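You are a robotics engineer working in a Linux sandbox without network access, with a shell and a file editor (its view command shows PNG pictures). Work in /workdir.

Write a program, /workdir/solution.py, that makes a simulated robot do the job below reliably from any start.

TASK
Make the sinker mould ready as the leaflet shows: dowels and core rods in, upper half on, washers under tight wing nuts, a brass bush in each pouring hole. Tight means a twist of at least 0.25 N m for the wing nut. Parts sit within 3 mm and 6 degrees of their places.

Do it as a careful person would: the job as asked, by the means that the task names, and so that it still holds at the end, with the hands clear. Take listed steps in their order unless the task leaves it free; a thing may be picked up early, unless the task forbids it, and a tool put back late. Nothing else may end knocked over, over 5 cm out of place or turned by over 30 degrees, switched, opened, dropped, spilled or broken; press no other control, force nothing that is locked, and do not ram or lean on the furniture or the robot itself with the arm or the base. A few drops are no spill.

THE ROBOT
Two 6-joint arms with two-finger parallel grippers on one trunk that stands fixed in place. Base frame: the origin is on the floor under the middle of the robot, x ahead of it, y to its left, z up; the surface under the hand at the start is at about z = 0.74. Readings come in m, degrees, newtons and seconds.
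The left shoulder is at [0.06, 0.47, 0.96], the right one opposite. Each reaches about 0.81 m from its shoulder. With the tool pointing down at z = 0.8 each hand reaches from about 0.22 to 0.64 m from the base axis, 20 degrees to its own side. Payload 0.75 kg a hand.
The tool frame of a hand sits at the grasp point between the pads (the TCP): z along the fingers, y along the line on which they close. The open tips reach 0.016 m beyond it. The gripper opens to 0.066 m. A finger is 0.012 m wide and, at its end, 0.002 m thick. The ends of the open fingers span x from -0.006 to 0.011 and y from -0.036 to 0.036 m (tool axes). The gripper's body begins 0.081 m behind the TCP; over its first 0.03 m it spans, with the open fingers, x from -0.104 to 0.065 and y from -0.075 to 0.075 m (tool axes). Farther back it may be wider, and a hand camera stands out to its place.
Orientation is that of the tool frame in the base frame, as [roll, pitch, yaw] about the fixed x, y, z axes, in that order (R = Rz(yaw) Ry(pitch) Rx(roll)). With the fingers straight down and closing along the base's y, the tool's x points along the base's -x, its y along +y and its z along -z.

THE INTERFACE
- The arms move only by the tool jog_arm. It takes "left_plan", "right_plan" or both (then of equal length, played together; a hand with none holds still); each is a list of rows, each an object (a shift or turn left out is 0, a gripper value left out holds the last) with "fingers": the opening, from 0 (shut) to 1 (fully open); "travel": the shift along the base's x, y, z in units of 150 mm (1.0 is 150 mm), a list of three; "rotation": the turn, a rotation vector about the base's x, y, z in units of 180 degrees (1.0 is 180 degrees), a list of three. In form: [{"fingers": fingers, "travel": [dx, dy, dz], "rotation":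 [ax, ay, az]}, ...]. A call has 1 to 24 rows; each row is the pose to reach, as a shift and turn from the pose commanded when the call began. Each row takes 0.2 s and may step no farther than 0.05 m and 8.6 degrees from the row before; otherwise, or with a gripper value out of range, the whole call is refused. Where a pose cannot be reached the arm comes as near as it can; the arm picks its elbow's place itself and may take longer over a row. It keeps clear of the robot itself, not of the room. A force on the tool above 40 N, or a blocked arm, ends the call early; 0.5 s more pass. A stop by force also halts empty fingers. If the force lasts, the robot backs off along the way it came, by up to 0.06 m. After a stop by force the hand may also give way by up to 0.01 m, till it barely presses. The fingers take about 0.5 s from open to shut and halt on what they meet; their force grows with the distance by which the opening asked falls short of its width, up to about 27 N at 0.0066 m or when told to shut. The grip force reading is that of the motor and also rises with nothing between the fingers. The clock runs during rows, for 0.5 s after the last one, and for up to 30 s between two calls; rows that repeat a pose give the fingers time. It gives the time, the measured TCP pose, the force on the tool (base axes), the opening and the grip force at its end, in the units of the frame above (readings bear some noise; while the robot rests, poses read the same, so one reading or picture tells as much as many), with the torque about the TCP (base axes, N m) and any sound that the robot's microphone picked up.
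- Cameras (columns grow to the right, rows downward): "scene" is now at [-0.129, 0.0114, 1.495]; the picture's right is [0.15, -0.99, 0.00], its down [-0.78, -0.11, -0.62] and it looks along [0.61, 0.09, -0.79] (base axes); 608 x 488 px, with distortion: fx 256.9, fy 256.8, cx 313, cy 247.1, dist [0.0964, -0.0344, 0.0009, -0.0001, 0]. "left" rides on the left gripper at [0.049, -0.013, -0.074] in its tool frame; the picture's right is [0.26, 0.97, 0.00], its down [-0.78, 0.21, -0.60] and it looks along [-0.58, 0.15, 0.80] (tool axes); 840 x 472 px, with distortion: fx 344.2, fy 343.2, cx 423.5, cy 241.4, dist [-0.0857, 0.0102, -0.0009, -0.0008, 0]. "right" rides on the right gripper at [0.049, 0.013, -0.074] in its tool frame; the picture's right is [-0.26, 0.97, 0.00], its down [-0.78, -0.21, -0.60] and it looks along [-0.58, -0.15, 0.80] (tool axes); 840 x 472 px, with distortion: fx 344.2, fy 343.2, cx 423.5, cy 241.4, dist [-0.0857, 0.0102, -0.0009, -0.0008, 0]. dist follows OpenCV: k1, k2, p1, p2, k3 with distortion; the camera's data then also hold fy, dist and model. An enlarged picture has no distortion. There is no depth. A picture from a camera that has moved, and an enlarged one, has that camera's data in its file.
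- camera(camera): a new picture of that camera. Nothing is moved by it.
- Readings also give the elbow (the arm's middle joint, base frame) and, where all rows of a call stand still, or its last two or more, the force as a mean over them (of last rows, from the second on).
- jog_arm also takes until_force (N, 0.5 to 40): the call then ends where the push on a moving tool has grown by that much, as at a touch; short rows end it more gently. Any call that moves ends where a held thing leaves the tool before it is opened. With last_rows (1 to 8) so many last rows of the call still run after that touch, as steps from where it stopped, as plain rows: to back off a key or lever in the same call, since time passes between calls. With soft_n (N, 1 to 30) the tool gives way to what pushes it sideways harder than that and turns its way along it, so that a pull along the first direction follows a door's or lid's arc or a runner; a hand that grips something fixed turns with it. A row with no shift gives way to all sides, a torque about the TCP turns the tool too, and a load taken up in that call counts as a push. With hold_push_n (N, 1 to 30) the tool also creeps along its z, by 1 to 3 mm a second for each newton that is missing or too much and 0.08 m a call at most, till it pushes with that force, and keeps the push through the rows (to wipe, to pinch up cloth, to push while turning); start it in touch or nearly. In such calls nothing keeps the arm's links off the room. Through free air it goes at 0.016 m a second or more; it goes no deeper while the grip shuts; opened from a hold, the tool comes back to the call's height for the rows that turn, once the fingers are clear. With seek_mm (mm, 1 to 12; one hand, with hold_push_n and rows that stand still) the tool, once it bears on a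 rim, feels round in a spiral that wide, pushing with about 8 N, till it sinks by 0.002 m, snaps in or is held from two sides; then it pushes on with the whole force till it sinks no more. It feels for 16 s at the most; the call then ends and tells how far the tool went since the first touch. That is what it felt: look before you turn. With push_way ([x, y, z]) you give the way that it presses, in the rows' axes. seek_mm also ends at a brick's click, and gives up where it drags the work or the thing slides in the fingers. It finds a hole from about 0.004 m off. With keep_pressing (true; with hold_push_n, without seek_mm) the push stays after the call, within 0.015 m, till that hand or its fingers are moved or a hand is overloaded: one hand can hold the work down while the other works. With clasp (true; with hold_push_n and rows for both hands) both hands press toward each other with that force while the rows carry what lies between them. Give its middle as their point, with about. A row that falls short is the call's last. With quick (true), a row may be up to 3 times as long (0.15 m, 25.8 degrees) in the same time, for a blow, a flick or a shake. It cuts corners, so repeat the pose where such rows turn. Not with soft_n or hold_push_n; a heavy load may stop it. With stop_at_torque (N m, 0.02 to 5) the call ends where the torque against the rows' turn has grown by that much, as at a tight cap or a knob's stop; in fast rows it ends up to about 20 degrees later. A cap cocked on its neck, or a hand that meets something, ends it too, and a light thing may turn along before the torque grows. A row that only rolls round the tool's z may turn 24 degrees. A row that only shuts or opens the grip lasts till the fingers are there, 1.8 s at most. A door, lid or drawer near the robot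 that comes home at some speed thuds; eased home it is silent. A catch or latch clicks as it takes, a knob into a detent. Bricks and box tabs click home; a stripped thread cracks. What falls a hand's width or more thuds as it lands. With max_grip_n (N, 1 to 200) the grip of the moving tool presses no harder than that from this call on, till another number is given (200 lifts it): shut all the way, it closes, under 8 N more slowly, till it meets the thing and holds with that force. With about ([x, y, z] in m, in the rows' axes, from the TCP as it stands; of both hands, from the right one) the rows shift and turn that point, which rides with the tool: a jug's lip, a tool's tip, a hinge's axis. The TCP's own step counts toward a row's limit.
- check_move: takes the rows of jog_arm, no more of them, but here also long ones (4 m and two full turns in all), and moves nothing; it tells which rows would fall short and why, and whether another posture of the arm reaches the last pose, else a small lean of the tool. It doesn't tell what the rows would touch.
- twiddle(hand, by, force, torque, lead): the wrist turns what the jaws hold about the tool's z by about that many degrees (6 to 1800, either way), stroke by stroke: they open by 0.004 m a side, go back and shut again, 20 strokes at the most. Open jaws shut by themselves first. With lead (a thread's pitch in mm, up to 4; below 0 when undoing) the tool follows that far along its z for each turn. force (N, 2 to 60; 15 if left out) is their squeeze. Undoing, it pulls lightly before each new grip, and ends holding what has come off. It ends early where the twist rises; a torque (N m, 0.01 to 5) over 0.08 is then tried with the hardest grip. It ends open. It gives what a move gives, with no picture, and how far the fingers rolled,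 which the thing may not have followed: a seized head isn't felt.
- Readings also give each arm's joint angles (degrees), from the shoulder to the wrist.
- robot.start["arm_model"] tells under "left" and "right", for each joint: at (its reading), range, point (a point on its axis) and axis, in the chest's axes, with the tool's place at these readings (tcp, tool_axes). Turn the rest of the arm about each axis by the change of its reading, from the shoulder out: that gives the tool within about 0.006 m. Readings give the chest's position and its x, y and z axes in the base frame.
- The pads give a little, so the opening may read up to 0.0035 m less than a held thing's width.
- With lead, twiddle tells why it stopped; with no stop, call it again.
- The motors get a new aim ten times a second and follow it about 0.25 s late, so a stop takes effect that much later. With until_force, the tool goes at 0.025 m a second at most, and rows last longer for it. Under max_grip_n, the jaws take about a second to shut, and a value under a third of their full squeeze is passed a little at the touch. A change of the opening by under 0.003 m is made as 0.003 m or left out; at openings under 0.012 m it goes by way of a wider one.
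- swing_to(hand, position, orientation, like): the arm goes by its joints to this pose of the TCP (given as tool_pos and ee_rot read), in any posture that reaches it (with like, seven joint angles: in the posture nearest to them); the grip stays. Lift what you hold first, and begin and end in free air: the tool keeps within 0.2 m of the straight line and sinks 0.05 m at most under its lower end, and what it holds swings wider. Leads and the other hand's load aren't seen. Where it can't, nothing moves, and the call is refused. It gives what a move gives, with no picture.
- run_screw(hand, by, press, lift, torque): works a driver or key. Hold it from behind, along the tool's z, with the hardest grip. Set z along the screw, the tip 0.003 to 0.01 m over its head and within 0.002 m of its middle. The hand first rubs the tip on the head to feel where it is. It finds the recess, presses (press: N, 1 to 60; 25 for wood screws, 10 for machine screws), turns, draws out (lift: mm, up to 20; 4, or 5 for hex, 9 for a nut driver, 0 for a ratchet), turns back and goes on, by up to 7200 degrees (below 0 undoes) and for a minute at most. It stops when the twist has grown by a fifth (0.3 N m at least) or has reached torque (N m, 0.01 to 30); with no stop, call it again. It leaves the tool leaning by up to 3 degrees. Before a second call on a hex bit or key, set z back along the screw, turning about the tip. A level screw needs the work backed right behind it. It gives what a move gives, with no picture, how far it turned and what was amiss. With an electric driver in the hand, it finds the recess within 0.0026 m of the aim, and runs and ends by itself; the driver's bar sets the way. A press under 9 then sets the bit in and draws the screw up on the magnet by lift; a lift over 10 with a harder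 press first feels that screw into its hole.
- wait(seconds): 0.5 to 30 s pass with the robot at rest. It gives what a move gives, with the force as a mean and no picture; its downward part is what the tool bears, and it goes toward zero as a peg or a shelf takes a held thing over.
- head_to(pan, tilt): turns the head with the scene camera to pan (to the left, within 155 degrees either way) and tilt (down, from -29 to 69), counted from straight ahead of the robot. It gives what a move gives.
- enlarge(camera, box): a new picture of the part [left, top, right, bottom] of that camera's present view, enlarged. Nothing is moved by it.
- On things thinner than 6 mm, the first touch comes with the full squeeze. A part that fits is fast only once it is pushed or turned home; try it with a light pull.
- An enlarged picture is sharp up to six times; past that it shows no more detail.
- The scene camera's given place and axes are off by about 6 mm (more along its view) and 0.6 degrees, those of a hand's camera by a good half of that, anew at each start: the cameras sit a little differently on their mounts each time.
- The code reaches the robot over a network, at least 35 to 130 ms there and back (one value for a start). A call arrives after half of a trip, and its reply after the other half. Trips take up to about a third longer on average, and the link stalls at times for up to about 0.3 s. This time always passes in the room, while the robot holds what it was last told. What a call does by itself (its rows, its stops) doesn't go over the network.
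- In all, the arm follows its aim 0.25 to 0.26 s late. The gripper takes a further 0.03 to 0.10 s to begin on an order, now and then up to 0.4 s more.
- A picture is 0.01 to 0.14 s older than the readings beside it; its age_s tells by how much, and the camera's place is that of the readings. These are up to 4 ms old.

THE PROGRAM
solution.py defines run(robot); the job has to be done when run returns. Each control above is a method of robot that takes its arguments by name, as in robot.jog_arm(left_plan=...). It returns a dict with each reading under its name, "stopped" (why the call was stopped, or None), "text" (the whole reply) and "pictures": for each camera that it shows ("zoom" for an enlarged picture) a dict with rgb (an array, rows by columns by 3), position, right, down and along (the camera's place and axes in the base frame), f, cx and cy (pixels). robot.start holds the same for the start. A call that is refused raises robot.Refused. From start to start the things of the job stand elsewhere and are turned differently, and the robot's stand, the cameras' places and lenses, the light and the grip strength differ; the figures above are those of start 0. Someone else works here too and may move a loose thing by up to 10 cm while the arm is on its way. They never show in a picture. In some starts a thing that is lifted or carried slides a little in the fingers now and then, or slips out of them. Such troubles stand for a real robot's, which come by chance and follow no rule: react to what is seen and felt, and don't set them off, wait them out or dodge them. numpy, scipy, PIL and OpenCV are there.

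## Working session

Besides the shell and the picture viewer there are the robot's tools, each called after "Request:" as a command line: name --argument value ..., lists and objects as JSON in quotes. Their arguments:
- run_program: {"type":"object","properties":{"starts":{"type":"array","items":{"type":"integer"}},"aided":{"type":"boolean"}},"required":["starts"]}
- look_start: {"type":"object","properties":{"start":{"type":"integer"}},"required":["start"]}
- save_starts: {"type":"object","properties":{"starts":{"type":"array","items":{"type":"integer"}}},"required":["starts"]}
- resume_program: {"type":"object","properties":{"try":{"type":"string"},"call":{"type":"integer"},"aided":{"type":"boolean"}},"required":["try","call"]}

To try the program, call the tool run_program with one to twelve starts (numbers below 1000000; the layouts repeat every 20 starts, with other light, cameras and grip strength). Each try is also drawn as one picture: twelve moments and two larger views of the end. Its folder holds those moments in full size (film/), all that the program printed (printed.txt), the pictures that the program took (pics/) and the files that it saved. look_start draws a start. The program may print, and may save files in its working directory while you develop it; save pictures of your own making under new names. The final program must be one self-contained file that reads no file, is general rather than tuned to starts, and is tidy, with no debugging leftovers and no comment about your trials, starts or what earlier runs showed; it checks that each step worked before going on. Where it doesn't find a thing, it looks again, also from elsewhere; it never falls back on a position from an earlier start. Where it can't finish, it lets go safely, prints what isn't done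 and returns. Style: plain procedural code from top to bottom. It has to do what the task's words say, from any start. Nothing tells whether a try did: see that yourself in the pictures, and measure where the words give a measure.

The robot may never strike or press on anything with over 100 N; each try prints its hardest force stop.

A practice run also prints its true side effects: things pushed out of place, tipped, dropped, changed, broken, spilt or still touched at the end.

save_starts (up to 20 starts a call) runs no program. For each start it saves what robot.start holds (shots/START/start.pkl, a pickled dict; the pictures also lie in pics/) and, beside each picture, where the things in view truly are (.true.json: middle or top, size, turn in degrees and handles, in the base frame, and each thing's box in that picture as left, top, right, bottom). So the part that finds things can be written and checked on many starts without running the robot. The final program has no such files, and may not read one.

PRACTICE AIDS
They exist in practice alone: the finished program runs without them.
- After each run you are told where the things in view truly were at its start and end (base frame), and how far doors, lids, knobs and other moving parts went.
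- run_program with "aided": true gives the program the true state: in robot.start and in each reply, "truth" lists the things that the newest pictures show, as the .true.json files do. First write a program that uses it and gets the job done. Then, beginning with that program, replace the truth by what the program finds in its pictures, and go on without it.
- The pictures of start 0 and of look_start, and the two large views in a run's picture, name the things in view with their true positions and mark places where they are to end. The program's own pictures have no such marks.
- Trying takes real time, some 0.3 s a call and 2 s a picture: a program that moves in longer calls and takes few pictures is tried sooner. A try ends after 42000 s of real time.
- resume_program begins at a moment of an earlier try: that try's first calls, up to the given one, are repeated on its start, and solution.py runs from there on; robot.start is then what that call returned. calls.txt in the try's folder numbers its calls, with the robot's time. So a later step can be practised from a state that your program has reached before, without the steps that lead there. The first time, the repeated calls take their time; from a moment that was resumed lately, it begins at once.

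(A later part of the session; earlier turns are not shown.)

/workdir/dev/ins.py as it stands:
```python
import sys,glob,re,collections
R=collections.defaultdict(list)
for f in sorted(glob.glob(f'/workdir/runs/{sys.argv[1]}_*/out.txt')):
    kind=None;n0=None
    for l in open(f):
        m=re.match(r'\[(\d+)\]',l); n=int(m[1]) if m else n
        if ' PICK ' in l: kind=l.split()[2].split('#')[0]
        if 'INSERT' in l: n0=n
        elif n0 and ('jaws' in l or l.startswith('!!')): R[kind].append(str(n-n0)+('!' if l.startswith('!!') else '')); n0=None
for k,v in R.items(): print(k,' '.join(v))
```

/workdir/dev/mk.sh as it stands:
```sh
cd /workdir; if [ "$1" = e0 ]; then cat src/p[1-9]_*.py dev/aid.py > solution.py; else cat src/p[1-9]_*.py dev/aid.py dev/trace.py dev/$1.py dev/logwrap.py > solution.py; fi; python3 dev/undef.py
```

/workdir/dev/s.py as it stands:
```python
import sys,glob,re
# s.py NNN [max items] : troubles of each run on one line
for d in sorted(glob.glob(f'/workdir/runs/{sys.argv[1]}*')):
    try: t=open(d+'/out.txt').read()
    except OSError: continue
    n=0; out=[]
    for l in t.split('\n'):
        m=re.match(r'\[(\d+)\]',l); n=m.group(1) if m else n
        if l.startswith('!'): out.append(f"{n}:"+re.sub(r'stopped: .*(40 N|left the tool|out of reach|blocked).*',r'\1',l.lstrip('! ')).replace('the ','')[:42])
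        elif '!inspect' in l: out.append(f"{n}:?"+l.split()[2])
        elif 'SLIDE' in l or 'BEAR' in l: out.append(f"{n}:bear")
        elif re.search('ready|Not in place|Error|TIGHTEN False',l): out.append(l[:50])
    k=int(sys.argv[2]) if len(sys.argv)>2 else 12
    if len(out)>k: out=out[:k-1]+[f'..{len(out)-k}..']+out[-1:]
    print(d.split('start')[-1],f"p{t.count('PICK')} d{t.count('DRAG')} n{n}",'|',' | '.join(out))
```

View /workdir/m.png

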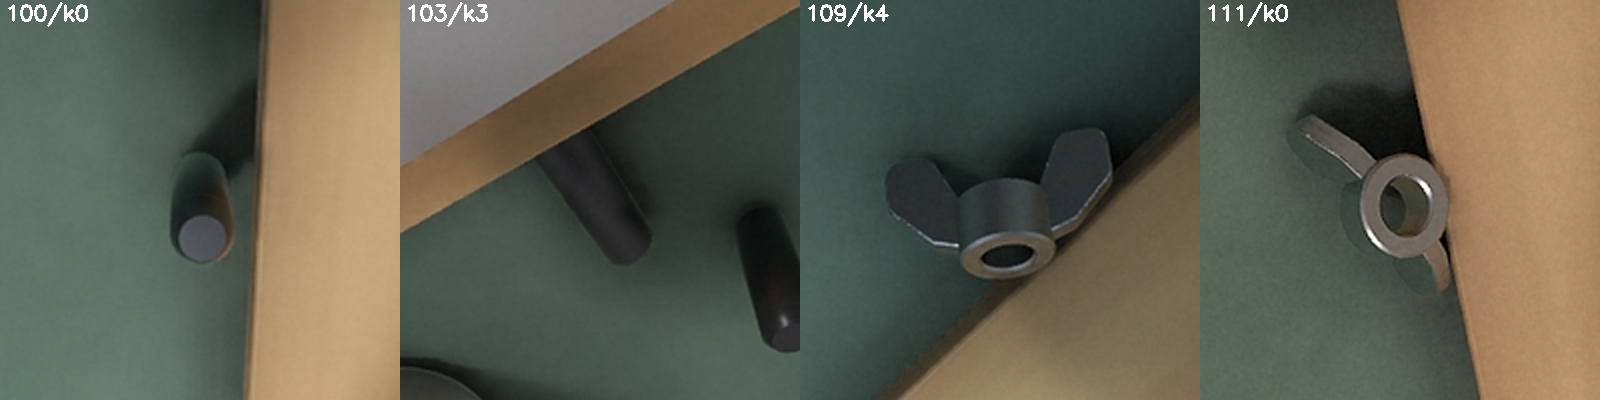

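```bash
cd /workdir && cat dev/mocks.sh; sed -n 1,200p dev/mock.py; cat dev/trace.py; cat dev/aid.py
```

```text
cd /workdir/dev; (python3 mock.py 0 3 1 22 24 25 26 27 28 9 2>&1 | cut -c1-330 > /tmp/m1 & python3 mock.py 10 11 32 33 34 15 36 37 18 39 2>&1 | cut -c1-330 > /tmp/m2; wait); cat /tmp/m1 /tmp/m2 | grep -v "mould is ready" | sed -E 's/ cpu [0-9]+ sim [0-9]+//; s/([a-z][lr])[0-9]+\([0-9]+\/([0-9]+)\)/\1\2/g'
from replay import *
import solution as S
class Mock:
    """kinematic stand-in: catches plain bugs, counts rows"""
    def __init__(s,job): s.job=job; s.cmd={h:PARKED[h] for h in HANDS}; s.open={h:.066 for h in HANDS}; s.t=0; s.way={h:np.zeros(6) for h in HANDS}; s.q={h:joints_for(h,PARKED[h])[0] for h in HANDS}; s.width=0
    Refused=KeyError
    def head_to(s,**k): pass
    def reply(s):
        r=dict(stopped=None,text='')
        for h in HANDS:
            T=chain(h,s.q[h])[0]; r.update({h+'_tool_pos':T[:3,3],h+'_ee_rot':Rotation.from_matrix(T[:3,:3]).as_euler('xyz',degrees=True),h+'_opening':s.open[h],h+'_wrist_force':np.zeros(3),h+'_moment':np.array([0,0,.7])})
        return r
    def goto(s,h,T):
        a,reach=joints_for(h,T); assert reach<.604,reach
        q=a-yielding(h,s.q[h],s.job.arms[h].load); s.q[h]=np.clip(s.q[h],q-FRICTION_LAG,q+FRICTION_LAG); s.cmd[h]=T
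    def swing_to(s,hand,position,orientation,like): s.goto(hand,pose(position,Rotation.from_euler('xyz',orientation,degrees=True).as_matrix())); return s.reply()
    def jog_arm(s,left_plan=None,right_plan=None,**k):
        h='left' if left_plan else 'right'; T0=s.cmd[h]; s.t+=.7
        for r in left_plan or right_plan:
            s.goto(h,nudge(T0,np.r_[np.array(r.get('travel',[0,0,0]))*.15,np.array(r['rotation'])*np.pi])); s.t+=.2
            if 'fingers' in r: s.open[h]=r['fingers']*.066 or s.width
        return s.reply()
S.look=lambda *a,**k:True; S.glance=S.look; S.discover=S.chart_clutter=lambda *a:None; S.survey=lambda job:[park(job,h) for h in HANDS]; S.follow_up=lambda *a:True; S.identify=lambda *a:True; S.sight=lambda *a:None
gp=S.grip_pose
def grip_pose(job,m): job.robot.width=m.grip.width; return gp(job,m)
S.grip_pose=grip_pose
dr=S.drag; S.yielding=lambda h,q,l,p=None: yielding(h,q,l)
def drag(job,s):
    job.robot.width=.052; dr(job,s); job.base.T=pose([*s.states[-1][:2],TABLE])@spin(2,s.states[-1][2]); out.append('D')
S.drag=drag
pu=S.pick_up
def pick_up(job,m,r):
    out.append(f"{m.thing.kind[0]}{m.hand[0]}{[g is m.grip for g in GRIPS[m.thing.kind]].index(True)}({m.effort:.0f}/{m.cost:.0f})")
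    if len(out)>45: raise Trouble('loop')
    return pu(job,m,r)
S.pick_up=pick_up

sa=S.slide_aside
def slide_aside(job,t):
    out.append('S'+t.kind[0]); job.robot.width=0; sa(job,t)
S.slide_aside=slide_aside
def on_stud(job,hand,nut,vague=False):
    nut.T=raised(nut.T,-.002); return (nut.T-job.base.T@nut.stud)[2,3]
S.on_stud=on_stud
tw=S.twist
def twist(job,h): tw(job,h); return any(t.stud is not None and t.seat is None and (t.T-job.base.T@t.stud)[2,3]<.002 for t in job.things)
S.twist=twist; S.tighten=lambda *a:True; S.MOST_IDLE=3; S.forget=lambda job:None
for n in [int(a) for a in sys.argv[1:]] or SETS:
    r=Replay(n); S.forget=forget; job=new_job(r); S.forget=lambda job:None; old=pickle.load(open(f'/workdir/data/s{n}/job.pkl','rb')); job.clutter,job.front,job.scene=old.clutter,old.front,None
    job.clutter=np.where(job.clutter<TABLE-.001,job.clutter,cv2.morphologyEx(job.clutter,cv2.MORPH_CLOSE,np.ones((1,41))))
    for a,b in zip(job.things,old.things): a.T=b.T
    job.robot=Mock(job); out=[]; t=time.time()
    S.new_job=lambda r:job; S.run(job.robot)
    print(n,(job.base.T[:2,3]*1e3).round(),round(yaw_of(job.base.T)/DEG),'cpu',round(time.time()-t),'sim',round(job.robot.t),' '.join(out),flush=True)

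# ---- tracing
PEND=[]; TRUTH=[]
def flush(job):
    while PEND: v,n=PEND.pop(); overlay(job,v,f'v{n}')
def wrap(name):
    def deco(f):
        old=globals()[name]; globals()[name]=lambda *a,**k: f(old,*a,**k)
    return deco
def P(job,*a): print(f'[{_n(job)}]',*a)
def mm(v): return np.round(np.asarray(v)*1e3,1).tolist()
def ck(job): flush(job); save(job,f'c{_n(job)}')
def terr(job,th):
    if th.T is None: return ''
    L=job.robot._log; T=place_of(job,th); tr=next((e[2]['truth'] for e in L[::-1] if 'truth' in e[2]),[])
    c=[(np.array(t['centre'])-(th.kind in('base','mould'))*.03*EZ,t['tilt']) for t in tr if NAMES.get(t['name'])==th.kind.replace('mould','base')]
    if not c: return f'tilt {angle_between(T[:3,2],EZ)/DEG:.0f}'
    p,tilt=min(c,key=lambda x:np.linalg.norm(x[0]-T[:3,3]))
    return f'err{mm(T[:3,3]-p)} tilt {angle_between(T[:3,2],EZ)/DEG:.0f}/{tilt:.0f}'
def nm(job,th): return f'{th.kind}#{job.things.index(th)}'
@wrap('look')
def _(old,job,hand,*a):
    flush(job); v=old(job,hand,*a); PEND.append((v,_n(job))); return v
@wrap('calibrate')
def _(old,job): old(job); P(job,'CALIBRATED',[(t.kind,terr(job,t)) for t in known(job,'base','upper')],(job.error[ZEROS['left']]/DEG).round(1),(job.error[ZEROS['right']]/DEG).round(1))
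@wrap('glance')
def _(old,job,p):
    flush(job); v=old(job,p); PEND.append((v,_n(job))); return v
@wrap('send')
def _(old,job,*a,**k): flush(job); return old(job,*a,**k)
@wrap('swing')
def _(old,job,*a,**k): flush(job); return old(job,*a,**k)
@wrap('follow_up')
def _(old,job,view,th,*a):
    T0=th.T; f=old(job,view,th,*a)
    P(job,'  see',th.kind,'held' if th.hand else '',f'{f.support:.2f} w{f.weight:.0f}' if f else 'NOT SEEN',np.round(gap(th.T,T0)*U6,1).tolist(),terr(job,th)); return f
@wrap('inspect')
def _(old,job,th):
    T0=th.T; old(job,th); P(job,'inspect' if th.sure else '!inspect',nm(job,th),th.sure,mm(T0[:3,3]),mm((th.T-T0)[:3,3]) if th.T is not None else None,terr(job,th))
@wrap('discover')
def _(old,job,view):
    m=missing(job); old(job,view)
    if m and len(m)<20: P(job,'discover',view.camera,[(nm(job,t),mm(t.T[:3,3])) if t.T is not None else nm(job,t) for t in m])
    elif m: P(job,'discover first, missing',[nm(job,t) for t in missing(job)])
@wrap('survey')
def _(old,job):
    ck(job); s=[t for t in loose(job) if t.sure]; old(job); P(job,'SURVEY doubts',[nm(job,t) for t in s if not t.sure]); overlay(job,job.scene,f'v{_n(job)}')
@wrap('pick_up')
def _(old,job,m,route):
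    P(job,'PICK',nm(job,m.thing),mm(m.thing.T[:3,3]),'up',m.thing.T[2,:3].round(2).tolist(),m.hand,'grip',[g is m.grip for g in GRIPS[m.thing.kind]].index(True),f'cost {m.cost:.1f}/{m.effort:.1f}')
    return old(job,m,route)
@wrap('set_jaws')
def _(old,job,hand,o): old(job,hand,o); P(job,'  jaws',round(o*1e3,1),'->',round(job.arms[hand].opening*1e3,1),'N',job.robot._log[-1][2][hand+'_finger_force'])
@wrap('misfit')
def _(old,job,th,goal):
    r=old(job,th,goal); P(job,'  misfit',mm(r),'F',job.arms[th.hand].force if th.hand else ''); return r
@wrap('set_down')
def _(old,job,hand,route,i,turned):
    goal=route.places[i]@turned
    P(job,'SET DOWN',mm(goal[:3,3]),goal[2,:3].round(1),'q',(readings_for(job,hand,goal@inverse(job.arms[hand].held.T))[0]/DEG).round()); return old(job,hand,route,i,turned)
@wrap('insert')
def _(old,job,hand,seat): P(job,'INSERT',mm(seat[:3,3])); return old(job,hand,seat)
@wrap('note_seat')
def _(old,job,th,seats):
    L=inverse(job.base.T)@th.T; seat=min(seats,key=lambda s:np.linalg.norm((s-L)[:3,3]))
    r=old(job,th,seats)
    if np.linalg.norm((L-seat)[:3,3])<.015 and th.sure: P(job,'SEATED' if r else '!UNSEATED',nm(job,th),np.round(gap(L,seat)*U6,1)[:3].tolist(),round(angle_between(L[:3,2],seat[:3,2])/DEG,1)); return r
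@wrap('move_part')
def _(old,job,*a): ck(job); return old(job,*a)
@wrap('run_down')
def _(old,job,*a): ck(job); return old(job,*a)
@wrap('clear_hands')
def _(old,job): ck(job); P(job,'CLEAR'); return old(job)
@wrap('forget')
def _(old,job): print('!FORGET') if hasattr(job,'P') else 0; return old(job)
@wrap('on_stud')
def _(old,job,hand,nut,**k):
    y=yaw_of(nut.T); r=old(job,hand,nut,**k); P(job,'  on stud %.1f yaw %.0f (%.0f)'%(r/MM,yaw_of(nut.T)/DEG,y/DEG),terr(job,nut)); return r
@wrap('tighten')
def _(old,job,hand):
    n=len(job.robot._log); r=old(job,hand); P(job,'TIGHTEN',r,[e[2][hand+'_moment'][2] for e in job.robot._log[n:]]); return r
@wrap('drag')
def _(old,job,s):
    ck(job); P(job,'DRAG',s.hand,s.end,len(s.states),'tool z',s.grip[:3,2].round(2),'to',s.states[-1]*[1e3,1e3,1/DEG]); old(job,s)
    P(job,'  base at',mm(job.base.T[:2,3]),round(yaw_of(job.base.T)/DEG,1))
class Trouble(Exception):
    def __str__(s): return '!! '+s.args[0]

# ---- practice helpers
np.set_printoptions(precision=2,suppress=True,linewidth=200)
import pickle,time,os
U6=np.repeat([1e3,1/DEG],3)
NAMES={'sinker mould base':'base','core rod':'rod','brass sprue bush':'bush','upper mould half':'upper','steel dowel':'dowel','thick washer':'washer','wing nut':'nut'}
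def ori(p,yaw=0,tilt=0): return pose(p)@spin(2,yaw*DEG)@spin(1,tilt*DEG)@DOWN
class _P(pickle.Pickler):
    def persistent_id(s,o): return 'R' if o is Record else None
class _U(pickle.Unpickler):
    def persistent_load(s,i): return Record
def _n(job): return getattr(job.robot,'_n',0)
def save(job,name):
    r,v=job.robot,getattr(job,'scene',None); job.robot=None
    if v is not None:
        if not hasattr(v,'file'): v.file=f'scene{getattr(r,"_n",0)}.jpg'; cv2.imwrite(v.file,v.smooth.astype(np.uint8),[1,97]); v.dir=os.getcwd()
        job.scene=Record(**{k:x for k,x in vars(v).items() if k not in('smooth','level','edges','colours')})
    _P(open(name+'.pkl','wb')).dump(job); job.robot,job.scene=r,v
def load(robot,f):
    job=_U(open(f,'rb')).load(); job.robot=robot; v=getattr(job,'scene',None)
    if v is not None:
        import glob
        g=[x for x in [os.path.dirname(f)+'/'+v.file]+sorted(glob.glob('/workdir/runs/*_'+os.path.dirname(f).split('_')[-1]+'/'+v.file))[::-1] if os.path.exists(x)]
        v.smooth=cv2.imread(g[0]).astype(np.float32); v.level=cv2.GaussianBlur(v.smooth,(0,0),5); v.edges=v.colours=None; v.screens=[]
    return job
def overlay(job,view,name):
    aim_view(job,view); im=(255*(view.smooth/255)**.7).astype(np.uint8)
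    for th in known(job)+(fingers_of(job,view.camera) if view.camera!='scene' else []):
        for u,v in outline(view,FORMS[th.kind],place_of(job,th),blockers_for(job,view,th))[2]: cv2.circle(im,(int(u*16),int(v*16)),8,(255,0,255),-1,cv2.LINE_AA,4)
    cv2.imwrite(name+'.jpg',im[...,::-1])
```

```bash
cd /workdir && sed -i 's/^S.look=lambda \*a,\*\*k:True;/S.calibrate=lambda job:None; S.look=lambda *a,**k:True;/' dev/mock.py && sed -i "s/np.array(r\['rotation'\])/np.array(r.get('rotation',[0,0,0]))/" dev/mock.py && bash dev/mk.sh e0 && time bash dev/mocks.sh
```

```text
0 [338.   8.] 68 D dr0 dr2 rl1 rl1 rl1 rl1 rl2 ur0 wr1 wr5 nr31 nr0 nr32 nl1 bl0 bl0 bl1 bl4 bl10 bl4
3 [382.  44.] -90 D D dr4 dr13 dr5 rl0 rl0 rl0 rl1 rl6 rl1 ur2 wr1 wr7 wl1 nr31 nl0 nr33 nr2 bl0 bl0 bl0 bl4 bl10 bl5
1 [436.  37.] 67 D D D D D D D D dr0 dr5 rl1 rl1 rl1 rl12 rl1 rl13 rl2 ur2 wr1 wr7 wl1 nr32 nl1 Sn nr33 nr2 bl0 bl0 bl4 bl10 bl4 bl11 bl4
22 [344.  86.] 90 D D D dr0 dr4 rl1 rl1 rl1 rl1 rl5 rl0 ur7 ur1 wr1 wr8 wl2 nr31 nl1 Sn nr32 nl1 bl0 bl0 bl0 bl9 bl4 bl14 bl5
24 [381.  12.] 92 rl0 D D D D dr0 dr13 dr5 rl0 rl1 rl1 rl2 rl11 rl3 ur1 wr1 wr5 nr32 nl0 nr38 nr0 bl0 bl0 bl0 bl5 bl5
25 [387.  54.] 89 D D dr0 dr3 rl0 rl1 rl1 rl1 rl3 ur2 wr1 wr9 nr31 nl0 nr32 nr1 bl0 bl0 bl0 bl0 bl8
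26 [412.  29.] 47 D D dr0 dr4 dl0 rl1 rl1 rl1 rl1 rl2 ur2 wr1 wr7 wl1 nr1 nr32 nl1 bl0 bl0 bl0 bl7 bl10 bl5
27 [416.  22.] 43 D D D dr0 dr11 dl5 rl1 rl1 rl1 rl2 rl7 rl1 ur3 wr1 wr7 wl1 nr32 nr1 nr36 nl1 bl0 bl0 bl0 bl0 bl0
28 [351. -12.] -118 D dr0 dr2 rl0 rl0 rl1 rl1 rl3 ur0 wr1 wr4 nr31 nr0 nr37 nl1 bl0 bl0 bl1 bl1 bl2
9 [321.  52.] 104 D D D D dr0 dr1 rl0 rl1 rl1 rl1 rl1 ur1 wr1 wr5 nr36 nr0 Sn nr32 nl0 bl0 bl0 bl0 bl0 bl0
10 [347.  -5.] 89 D D D D dr0 dr1 rl1 rl1 rl1 rl1 rl4 ur0 wr1 wr4 nr31 nr0 nr32 nl0 bl0 bl0 bl1 bl5 bl5
11 [343.  -7.] -90 rl0 D D dr0 dr2 rl0 rl0 rl0 rl2 Sr rl3 ur0 wr1 wr4 nr31 nr0 Sn nr32 nl0 bl0 bl0 bl5 bl13 bl5 bl14 bl5
32 [413.  -4.] 48 D D D dr0 dr3 rl1 rl1 rl1 rl2 rl4 ur1 wr1 wr7 wl1 nr32 nr0 nr33 nl2 bl0 bl0 bl0 bl1 bl7
33 [343.   7.] -90 D D D D dr0 dr2 rl0 rl0 rl0 rl1 rl2 ur0 wr1 wr5 nr31 nr0 nr32 nl0 bl0 bl0 bl0 bl7 bl14 bl5
34 [395. -20.] 63 D D dr0 dr1 rl1 rl1 rl1 rl2 rl4 ur0 wr1 wr5 nr32 nr0 nr35 nl1 bl0 bl0 bl1 bl1 bl4
15 [305.  33.] 93 D D dr0 dr1 rl1 rl1 rl1 rl1 rl2 ur0 wr1 wr5 nr31 nr0 nr32 nl1 bl0 bl0 bl0 bl0 bl10 br5
36 [383.  17.] -90 D D D dr0 dr8 rl0 rl0 rl0 rl1 rl4 ur1 wr1 wr7 nr31 nl0 nr32 nr1 bl0 bl0 bl0 bl1 bl2
37 [292.  18.] 89 D D D D dr0 dr1 rl0 rl1 rl1 rl1 rl7 ur0 wr1 wr3 nr32 nr0 Sn nr33 nl0 bl0 bl0 bl0 bl0 bl10 br5
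18 [356. -16.] -126 D D dr10 dr5 dr10 dr5 rl0 rl0 rl3 rl6 rl0 rl7 ur10 ur0 wr1 wr4 nr31 nr0 nr33 nl2 bl0 bl0 bl1 bl1 bl1
39 [323.  -3.] 79 D D D D dr0 dr1 rl1 rl1 rl1 rl1 rl2 ur0 wr1 wr4 nr32 nr0 nr32 nl1 bl0 bl0 bl1 bl7 bl10 bl5
real	9m36.771s
user	18m39.618s
sys	0m0.603s
```

```bash
cd /workdir && rm -rf src_bak37 && cp -r src src_bak37 && bash dev/mk.sh e6 && df -h /workdir | tail -1
```

```text
/dev/vda        252G  6.6G   75G   9% /
```

Request:
run_program --starts '[116,117,118,119,122,123,124,125]' --aided true

```text
start 116: the program ran to its end; ended at 1927 s after 1310 calls; force stops 0; side effects: none; picture: runs/037_start116/film.png
truly, at the start (base frame, m): sinker mould base middle [0.531, 0.017, 0.77], turned -68.0 degrees; core rod middle [0.67, 0.426, 0.746], turned -104.0 degrees; brass sprue bush middle [0.458, 0.407, 0.763], turned 138.0 degrees; core rod middle [0.536, 0.472, 0.746], turned -9.0 degrees; brass sprue bush middle [0.419, 0.346, 0.752], turned 168.0 degrees; core rod middle [0.494, 0.315, 0.758], turned -90.0 degrees; brass sprue bush middle [0.605, 0.315, 0.765], turned -90.0 degrees; core rod middle [0.494, 0.269, 0.758], turned -90.0 degrees; brass sprue bush middle [0.416, 0.242, 0.751], turned 11.0 degrees; core rod middle [0.531, 0.22, 0.758], turned -96.0 degrees; brass sprue bush middle [0.605, 0.223, 0.765], turned -90.0 degrees; upper mould half middle [0.609, -0.284, 0.76], turned -90.0 degrees; steel dowel middle [0.417, -0.293, 0.745], turned 91.0 degrees; thick washer middle [0.479, -0.193, 0.761], turned -90.0 degrees; steel dowel middle [0.471, -0.379, 0.767], turned -124.0 degrees; thick washer middle [0.479, -0.253, 0.761], turned -90.0 degrees
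truly, at the end (base frame, m): sinker mould base middle [0.386, 0.035, 0.77], turned -90.0 degrees; core rod middle [0.391, -0.032, 0.772], turned 180.0 degrees; brass sprue bush middle [0.405, 0.07, 0.791], turned 97.0 degrees; core rod middle [0.392, 0.002, 0.772], turned 0.0 degrees; brass sprue bush middle [0.404, 0.105, 0.791], turned 110.0 degrees; core rod middle [0.391, 0.104, 0.772], turned -90.0 degrees; brass sprue bush middle [0.405, 0.002, 0.791], turned -148.0 degrees; core rod middle [0.391, 0.07, 0.772], turned -90.0 degrees; brass sprue bush middle [0.405, 0.036, 0.791], turned -28.0 degrees; core rod middle [0.39, 0.036, 0.772], turned -90.0 degrees; brass sprue bush middle [0.405, -0.031, 0.791], turned -151.0 degrees; upper mould half middle [0.405, 0.036, 0.78], turned -90.0 degrees; steel dowel middle [0.419, 0.125, 0.772], turned 124.0 degrees; thick washer middle [0.403, 0.141, 0.79], turned -132.0 degrees; steel dowel middle [0.419, -0.053, 0.772], turned -78.0 degrees; thick washer middle [0.404, -0.07, 0.79], turned -59.0 degrees

start 117: the program ran to its end; ended at 1384 s after 1001 calls; force stops 1, the hardest at 40 N; side effects: none; picture: runs/037_start117/film.png
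truly, at the start (base frame, m): sinker mould base middle [0.453, -0.012, 0.77], turned 147.0 degrees; core rod middle [0.394, 0.407, 0.758], turned -90.0 degrees; brass sprue bush middle [0.301, 0.381, 0.751], turned -88.0 degrees; core rod middle [0.557, 0.457, 0.746], turned -87.0 degrees; brass sprue bush middle [0.369, 0.444, 0.763], turned 136.0 degrees; core rod middle [0.394, 0.315, 0.758], turned -90.0 degrees; brass sprue bush middle [0.505, 0.315, 0.765], turned -90.0 degrees; core rod middle [0.394, 0.269, 0.758], turned -90.0 degrees; brass sprue bush middle [0.471, 0.43, 0.763], turned 160.0 degrees; core rod middle [0.394, 0.223, 0.758], turned -90.0 degrees; brass sprue bush middle [0.42, 0.364, 0.763], turned -106.0 degrees; upper mould half middle [0.505, -0.275, 0.76], turned -90.0 degrees; steel dowel middle [0.417, -0.368, 0.767], turned 51.0 degrees; thick washer middle [0.375, -0.185, 0.761], turned -90.0 degrees; steel dowel middle [0.434, -0.221, 0.767], turned -83.0 degrees; thick washer middle [0.375, -0.245, 0.761], turned -90.0 degrees
truly, at the end (base frame, m): sinker mould base middle [0.302, 0.021, 0.77], turned 89.0 degrees; core rod middle [0.297, 0.021, 0.772], turned 88.0 degrees; brass sprue bush middle [0.283, -0.046, 0.791], turned -29.0 degrees; core rod middle [0.296, -0.047, 0.772], turned 89.0 degrees; brass sprue bush middle [0.283, -0.012, 0.791], turned 25.0 degrees; core rod middle [0.297, 0.089, 0.772], turned 89.0 degrees; brass sprue bush middle [0.284, 0.056, 0.791], turned -132.0 degrees; core rod middle [0.298, 0.055, 0.772], turned 88.0 degrees; brass sprue bush middle [0.284, 0.022, 0.791], turned 102.0 degrees; core rod middle [0.297, -0.013, 0.772], turned 89.0 degrees; brass sprue bush middle [0.285, 0.09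, 0.791], turned -156.0 degrees; upper mould half middle [0.284, 0.022, 0.78], turned 89.0 degrees; thick washer middle [0.286, 0.127, 0.79], turned 158.0 degrees; steel dowel middle [0.267, -0.067, 0.772], turned -167.0 degrees; thick washer middle [0.281, -0.084, 0.79], turned -71.0 degrees; wing nut middle [0.282, -0.085, 0.803], turned -166.0 degrees

start 118: the program ran to its end; ended at 972 s after 745 calls; force stops 5, the hardest at 40 N; side effects: none; picture: runs/037_start118/film.png
truly, at the start (base frame, m): sinker mould base middle [0.439, -0.023, 0.77], turned -143.0 degrees; core rod middle [0.482, 0.113, 0.746], turned 105.0 degrees; brass sprue bush middle [0.37, 0.341, 0.763], turned 0.0 degrees; core rod middle [0.466, 0.416, 0.758], turned -24.0 degrees; brass sprue bush middle [0.42, 0.177, 0.763], turned -153.0 degrees; core rod middle [0.394, 0.265, 0.758], turned -90.0 degrees; brass sprue bush middle [0.505, 0.265, 0.765], turned -90.0 degrees; core rod middle [0.394, 0.219, 0.758], turned -90.0 degrees; brass sprue bush middle [0.372, 0.388, 0.763], turned 174.0 degrees; core rod middle [0.315, 0.208, 0.746], turned 175.0 degrees; brass sprue bush middle [0.472, 0.182, 0.763], turned -68.0 degrees; upper mould half middle [0.307, -0.422, 0.755], turned -83.0 degrees; steel dowel middle [0.493, -0.352, 0.767], turned -12.0 degrees; thick washer middle [0.375, -0.235, 0.761], turned -90.0 degrees; steel dowel middle [0.463, -0.352, 0.767], turned 167.0 degrees; thick washer middle [0.375, -0.295, 0.761], turned -90.0 degrees
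truly, at the end (base frame, m): sinker mould base middle [0.354, -0.018, 0.77], turned -123.0 degrees; core rod middle [0.319, -0.077, 0.772], turned -123.0 degrees; brass sprue bush middle [0.37, 0.341, 0.763], turned 1.0 degrees; core rod middle [0.357, -0.019, 0.772], turned -124.0 degrees; brass sprue bush middle [0.42, 0.177, 0.763], turned -152.0 degrees; core rod middle [0.394, 0.038, 0.772], turned -123.0 degrees; brass sprue bush middle [0.505, 0.265, 0.765], turned -90.0 degrees; core rod middle [0.375, 0.009, 0.772], turned -123.0 degrees; brass sprue bush middle [0.372, 0.388, 0.763], turned 175.0 degrees; core rod middle [0.338, -0.048, 0.772], turned -123.0 degrees; brass sprue bush middle [0.472, 0.182, 0.763], turned -68.0 degrees; upper mould half middle [0.456, -0.041, 0.748], turned -120.0 degrees; steel dowel middle [0.333, -0.11, 0.772], turned 171.0 degrees; thick washer middle [0.375, -0.235, 0.761], turned -90.0 degrees; steel dowel middle [0.43, 0.039, 0.772], turned 81.0 degrees; thick washer middle [0.375, -0.295, 0.761], turned -90.0 degrees

start 119: the program ran to its end; ended at 1392 s after 1033 calls; force stops 0; side effects: none; picture: runs/037_start119/film.png
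truly, at the start (base frame, m): sinker mould base middle [0.44, -0.011, 0.77], turned 164.0 degrees; core rod middle [0.425, 0.384, 0.758], turned -46.0 degrees; brass sprue bush middle [0.316, 0.296, 0.751], turned 35.0 degrees; core rod middle [0.356, 0.352, 0.758], turned -175.0 degrees; brass sprue bush middle [0.573, 0.369, 0.751], turned -90.0 degrees; core rod middle [0.394, 0.265, 0.758], turned -90.0 degrees; brass sprue bush middle [0.505, 0.265, 0.765], turned -90.0 degrees; core rod middle [0.394, 0.219, 0.758], turned -90.0 degrees; brass sprue bush middle [0.475, 0.195, 0.763], turned 43.0 degrees; core rod middle [0.352, 0.168, 0.758], turned -127.0 degrees; brass sprue bush middle [0.509, 0.112, 0.751], turned -173.0 degrees; upper mould half middle [0.53, -0.392, 0.76], turned 91.0 degrees; steel dowel middle [0.395, -0.412, 0.767], turned 112.0 degrees; thick washer middle [0.381, -0.245, 0.761], turned -89.0 degrees; steel dowel middle [0.307, -0.288, 0.755], turned -175.0 degrees; thick washer middle [0.381, -0.305, 0.761], turned -89.0 degrees
truly, at the end (base frame, m): sinker mould base middle [0.351, -0.011, 0.77], turned -134.0 degrees; core rod middle [0.331, -0.04, 0.772], turned -135.0 degrees; brass sprue bush middle [0.412, 0.024, 0.791], turned -102.0 degrees; core rod middle [0.308, -0.064, 0.772], turned -135.0 degrees; brass sprue bush middle [0.316, -0.073, 0.791], turned 109.0 degrees; core rod middle [0.355, -0.015, 0.772], turned -135.0 degrees; brass sprue bush middle [0.34, -0.048, 0.791], turned -135.0 degrees; core rod middle [0.379, 0.01, 0.772], turned -135.0 degrees; brass sprue bush middle [0.388, 0.0, 0.791], turned 19.0 degrees; core rod middle [0.403, 0.034, 0.772], turned -135.0 degrees; brass sprue bush middle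 [0.364, -0.024, 0.791], turned 166.0 degrees; upper mould half middle [0.364, -0.024, 0.78], turned -134.0 degrees; steel dowel middle [0.312, -0.098, 0.772], turned 108.0 degrees; thick washer middle [0.29, -0.099, 0.79], turned -75.0 degrees; steel dowel middle [0.437, 0.029, 0.772], turned 49.0 degrees; thick washer middle [0.438, 0.052, 0.79], turned 135.0 degrees

start 122: the program ran to its end; ended at 1875 s after 1236 calls; force stops 1, the hardest at 40 N; side effects: none; picture: runs/037_start122/film.png
truly, at the start (base frame, m): sinker mould base middle [0.462, 0.138, 0.77], turned 39.0 degrees; core rod middle [0.521, 0.541, 0.758], turned 91.0 degrees; brass sprue bush middle [0.435, 0.595, 0.751], turned -56.0 degrees; core rod middle [0.448, 0.463, 0.758], turned -90.0 degrees; brass sprue bush middle [0.521, 0.498, 0.763], turned -88.0 degrees; core rod middle [0.448, 0.417, 0.758], turned -90.0 degrees; brass sprue bush middle [0.559, 0.418, 0.765], turned -90.0 degrees; core rod middle [0.449, 0.371, 0.758], turned -90.0 degrees; brass sprue bush middle [0.527, 0.332, 0.763], turned 7.0 degrees; core rod middle [0.449, 0.325, 0.758], turned -90.0 degrees; brass sprue bush middle [0.6, 0.542, 0.763], turned -67.0 degrees; upper mould half middle [0.555, -0.175, 0.76], turned -90.0 degrees; steel dowel middle [0.368, -0.205, 0.755], turned -1.0 degrees; thick washer middle [0.425, -0.085, 0.761], turned -90.0 degrees; steel dowel middle [0.492, -0.115, 0.767], turned 84.0 degrees; thick washer middle [0.425, -0.145, 0.761], turned -90.0 degrees
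truly, at the end (base frame, m): sinker mould base middle [0.347, 0.094, 0.77], turned 91.0 degrees; core rod middle [0.342, 0.162, 0.772], turned 90.0 degrees; brass sprue bush middle [0.435, 0.595, 0.751], turned -56.0 degrees; core rod middle [0.344, 0.026, 0.772], turned 91.0 degrees; brass sprue bush middle [0.521, 0.498, 0.763], turned -88.0 degrees; core rod middle [0.342, 0.095, 0.772], turned 91.0 degrees; brass sprue bush middle [0.559, 0.418, 0.765], turned -90.0 degrees; core rod middle [0.342, 0.061, 0.772], turned 91.0 degrees; brass sprue bush middle [0.526, 0.332, 0.763], turned 7.0 degrees; core rod middle [0.342, 0.128, 0.772], turned 91.0 degrees; brass sprue bush middle [0.6, 0.542, 0.763], turned -67.0 degrees; upper mould half middle [0.329, 0.095, 0.78], turned 91.0 degrees; thick washer middle [0.33, -0.012, 0.791], turned -80.0 degrees; wing nut middle [0.354, -0.005, 0.795], turned 133.0 degrees; wing nut middle [0.328, 0.2, 0.803], turned 63.0 degrees; mould rod board middle [0.494, 0.418, 0.751], turned -90.0 degrees

start 123: the program ran to its end; ended at 1480 s after 1066 calls; force stops 6, the hardest at 40 N; side effects: none; picture: runs/037_start123/film.png
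truly, at the start (base frame, m): sinker mould base middle [0.529, 0.058, 0.77], turned -90.0 degrees; core rod middle [0.509, 0.48, 0.758], turned -16.0 degrees; brass sprue bush middle [0.424, 0.432, 0.751], turned -97.0 degrees; core rod middle [0.5, 0.406, 0.758], turned -92.0 degrees; brass sprue bush middle [0.409, 0.394, 0.751], turned 88.0 degrees; core rod middle [0.498, 0.36, 0.758], turned -92.0 degrees; brass sprue bush middle [0.609, 0.356, 0.765], turned -92.0 degrees; core rod middle [0.497, 0.314, 0.758], turned -92.0 degrees; brass sprue bush middle [0.608, 0.31, 0.765], turned -92.0 degrees; core rod middle [0.43, 0.51, 0.758], turned 36.0 degrees; brass sprue bush middle [0.557, 0.519, 0.751], turned -177.0 degrees; upper mould half middle [0.605, -0.225, 0.76], turned -90.0 degrees; steel dowel middle [0.666, -0.29, 0.745], turned 90.0 degrees; thick washer middle [0.475, -0.135, 0.761], turned -90.0 degrees; steel dowel middle [0.692, -0.269, 0.755], turned -62.0 degrees; thick washer middle [0.475, -0.195, 0.761], turned -90.0 degrees
truly, at the end (base frame, m): sinker mould base middle [0.391, 0.051, 0.77], turned -92.0 degrees; core rod middle [0.396, 0.017, 0.772], turned -91.0 degrees; brass sprue bush middle [0.411, 0.119, 0.791], turned 175.0 degrees; core rod middle [0.398, 0.119, 0.772], turned -91.0 degrees; brass sprue bush middle [0.409, 0.017, 0.791], turned -80.0 degrees; core rod middle [0.398, 0.085, 0.772], turned -91.0 degrees; brass sprue bush middle [0.41, 0.051, 0.791], turned -131.0 degrees; core rod middle [0.396, 0.051, 0.772], turned -91.0 degrees; brass sprue bush middle [0.41, 0.085, 0.791], turned -147.0 degrees; core rod middle [0.394, -0.017, 0.772], turned -91.0 degrees; brass sprue bush middle [0.408, -0.017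, 0.791], turned 25.0 degrees; upper mould half middle [0.41, 0.051, 0.78], turned -92.0 degrees; thick washer middle [0.413, 0.156, 0.79], turned -174.0 degrees; steel dowel middle [0.422, -0.039, 0.772], turned -25.0 degrees; thick washer middle [0.406, -0.056, 0.79], turned -64.0 degrees; wing nut middle [0.407, -0.056, 0.803], turned 33.0 degrees

start 124: the program ran to its end; ended at 1419 s after 1056 calls; force stops 0; side effects: none; picture: runs/037_start124/film.png
truly, at the start (base frame, m): sinker mould base middle [0.52, -0.041, 0.77], turned 16.0 degrees; core rod middle [0.636, 0.389, 0.758], turned -122.0 degrees; brass sprue bush middle [0.529, 0.424, 0.751], turned 6.0 degrees; core rod middle [0.484, 0.31, 0.758], turned -85.0 degrees; brass sprue bush middle [0.571, 0.315, 0.763], turned 63.0 degrees; core rod middle [0.489, 0.264, 0.758], turned -85.0 degrees; brass sprue bush middle [0.599, 0.275, 0.765], turned -85.0 degrees; core rod middle [0.493, 0.218, 0.758], turned -85.0 degrees; brass sprue bush middle [0.479, 0.423, 0.751], turned -177.0 degrees; core rod middle [0.412, 0.139, 0.746], turned 28.0 degrees; brass sprue bush middle [0.398, 0.395, 0.751], turned 146.0 degrees; upper mould half middle [0.604, -0.338, 0.76], turned -93.0 degrees; steel dowel middle [0.654, -0.393, 0.755], turned -107.0 degrees; thick washer middle [0.479, -0.241, 0.761], turned -93.0 degrees; steel dowel middle [0.432, -0.422, 0.767], turned -80.0 degrees; thick washer middle [0.476, -0.301, 0.761], turned -93.0 degrees
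truly, at the end (base frame, m): sinker mould base middle [0.386, -0.011, 0.77], turned 89.0 degrees; core rod middle [0.381, -0.079, 0.772], turned 89.0 degrees; brass sprue bush middle [0.368, -0.078, 0.791], turned -142.0 degrees; core rod middle [0.382, -0.011, 0.772], turned 89.0 degrees; brass sprue bush middle [0.37, 0.058, 0.791], turned 16.0 degrees; core rod middle [0.381, 0.023, 0.772], turned 89.0 degrees; brass sprue bush middle [0.369, -0.009, 0.791], turned -127.0 degrees; core rod middle [0.381, -0.045, 0.772], turned 89.0 degrees; brass sprue bush middle [0.368, -0.043, 0.791], turned 167.0 degrees; core rod middle [0.383, 0.057, 0.772], turned 89.0 degrees; brass sprue bush middle [0.37, 0.025, 0.791], turned -133.0 degrees; upper mould half middle [0.369, -0.01, 0.78], turned 89.0 degrees; steel dowel middle [0.355, 0.079, 0.772], turned -65.0 degrees; thick washer middle [0.37, 0.095, 0.79], turned 159.0 degrees; steel dowel middle [0.351, -0.099, 0.772], turned 44.0 degrees; thick washer middle [0.366, -0.117, 0.79], turned -64.0 degrees

start 125: the program ran to its end; ended at 1412 s after 1008 calls; force stops 0; side effects: none; picture: runs/037_start125/film.png
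truly, at the start (base frame, m): sinker mould base middle [0.567, 0.062, 0.77], turned 97.0 degrees; core rod middle [0.615, 0.532, 0.751], turned 5.0 degrees; brass sprue bush middle [0.605, 0.457, 0.765], turned -90.0 degrees; core rod middle [0.508, 0.419, 0.758], turned -78.0 degrees; brass sprue bush middle [0.404, 0.496, 0.751], turned -103.0 degrees; core rod middle [0.494, 0.365, 0.758], turned -90.0 degrees; brass sprue bush middle [0.605, 0.365, 0.765], turned -90.0 degrees; core rod middle [0.494, 0.319, 0.758], turned -90.0 degrees; brass sprue bush middle [0.605, 0.319, 0.765], turned -90.0 degrees; core rod middle [0.459, 0.25, 0.758], turned -78.0 degrees; brass sprue bush middle [0.566, 0.272, 0.763], turned -109.0 degrees; upper mould half middle [0.601, -0.261, 0.76], turned 97.0 degrees; steel dowel middle [0.409, -0.201, 0.755], turned 84.0 degrees; thick washer middle [0.475, -0.135, 0.761], turned -90.0 degrees; steel dowel middle [0.411, -0.242, 0.755], turned -142.0 degrees; thick washer middle [0.475, -0.195, 0.761], turned -90.0 degrees
truly, at the end (base frame, m): sinker mould base middle [0.399, 0.06, 0.77], turned 89.0 degrees; core rod middle [0.394, -0.008, 0.772], turned 89.0 degrees; brass sprue bush middle [0.38, 0.026, 0.791], turned -141.0 degrees; core rod middle [0.395, 0.061, 0.772], turned 90.0 degrees; brass sprue bush middle [0.382, 0.128, 0.791], turned -34.0 degrees; core rod middle [0.395, 0.128, 0.772], turned 89.0 degrees; brass sprue bush middle [0.38, -0.007, 0.791], turned -153.0 degrees; core rod middle [0.395, 0.094, 0.772], turned 89.0 degrees; brass sprue bush middle [0.381, 0.061, 0.791], turned -144.0 degrees; core rod middle [0.394, 0.026, 0.772], turned 89.0 degrees; brass sprue bush middle [0.382, 0.095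, 0.791], turned -139.0 degrees; upper mould half middle [0.381, 0.061, 0.78], turned 89.0 degrees; thick washer middle [0.38, -0.046, 0.79], turned -82.0 degrees; steel dowel middle [0.365, -0.029, 0.772], turned 152.0 degrees; thick washer middle [0.383, 0.167, 0.79], turned 180.0 degrees; wing nut middle [0.38, -0.046, 0.803], turned -174.0 degrees
```

```bash
cd /workdir && python3 dev/s.py 037 30; for s in 116 117 118 119 122 123 124 125; do tail -1 runs/037_start$s/out.txt; done; python3 dev/ins.py 037
```

```text
116 p22 d4 n1307 | 785:nut is not on its stud | 803:?nut#14 | 803:?nut#14 | 807:?nut#14 | 813:?nut#14 | 828:?nut#14 | 838:?nut#14 | 857:?nut#14 | 871:?nut#14 | 877:no nut is to be had | 895:?nut#14 | 913:?nut#14 | 943:no nut is to be had | 961:?nut#14 | 967:nut is not on its stud | 967:FORGET | The mould is ready.
117 p22 d4 n998 | 428:right arm left tool | 513:right arm 40 N | The mould is ready.
118 p14 d3 n745 | 471:right arm 40 N | 523:right arm 40 N | 576:right arm 40 N | 630:right arm 40 N | 647:FORGET | 727:right arm 40 N | Not in place: 1 upper, 2 washer, 2 nut, 5 bush
119 p21 d3 n1030 | The mould is ready.
122 p20 d5 n1236 | 459:right arm 40 N | 934:nut is not on its stud | 953:?nut#13 | 994:no nut is to be had | 1019:?nut#13 | 1057:no nut is to be had | 1112:?nut#13 | 1121:no nut is to be had | 1121:FORGET | 1179:?nut#13 | 1188:?nut#13 | 1196:?nut#13 | 1227:?nut#13 | 1233:no nut is to be had | Not in place: 1 nut, 5 bush
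123 p22 d3 n1063 | 410:right arm 40 N | 414:right arm 40 N | 418:right arm 40 N | 422:right arm 40 N | 426:right arm 40 N | 426:right arm 40 N | The mould is ready.
124 p22 d4 n1053 | 355:rod is not where it was | The mould is ready.
125 p21 d3 n1005 | 79:left arm left tool | The mould is ready.
The mould is ready.
The mould is ready.
Not in place: 1 upper, 2 washer, 2 nut, 5 bush
The mould is ready.
Not in place: 1 nut, 5 bush
The mould is ready.
The mould is ready.
The mould is ready.
dowel 19 28 16 20 14 13 16 30 19 14 13 15 19 17 19 23
rod 20 14 19 24 17 17 17 14 11 22 17 33 36 20 16 29 23 23 36 21 24 20 23 15 14 17 20 23 17 17 14 20 24 27 26 15 20 20 14 13
upper 41 0! 0! 0! 0! 0! 0! 29 29 0! 35 38 43
washer 17 43 11 19 13 23 13 28 14 13 17 22 10 10
nut 16 20 16 23 23 14 16 16 20 20 16 14 26 20 14
bush 18 12 21 18 15 20 19 24 13 16 21 15 14 17 23 15 33 20 17 26 18 18 19 16 18 20 12 24 23 25
```

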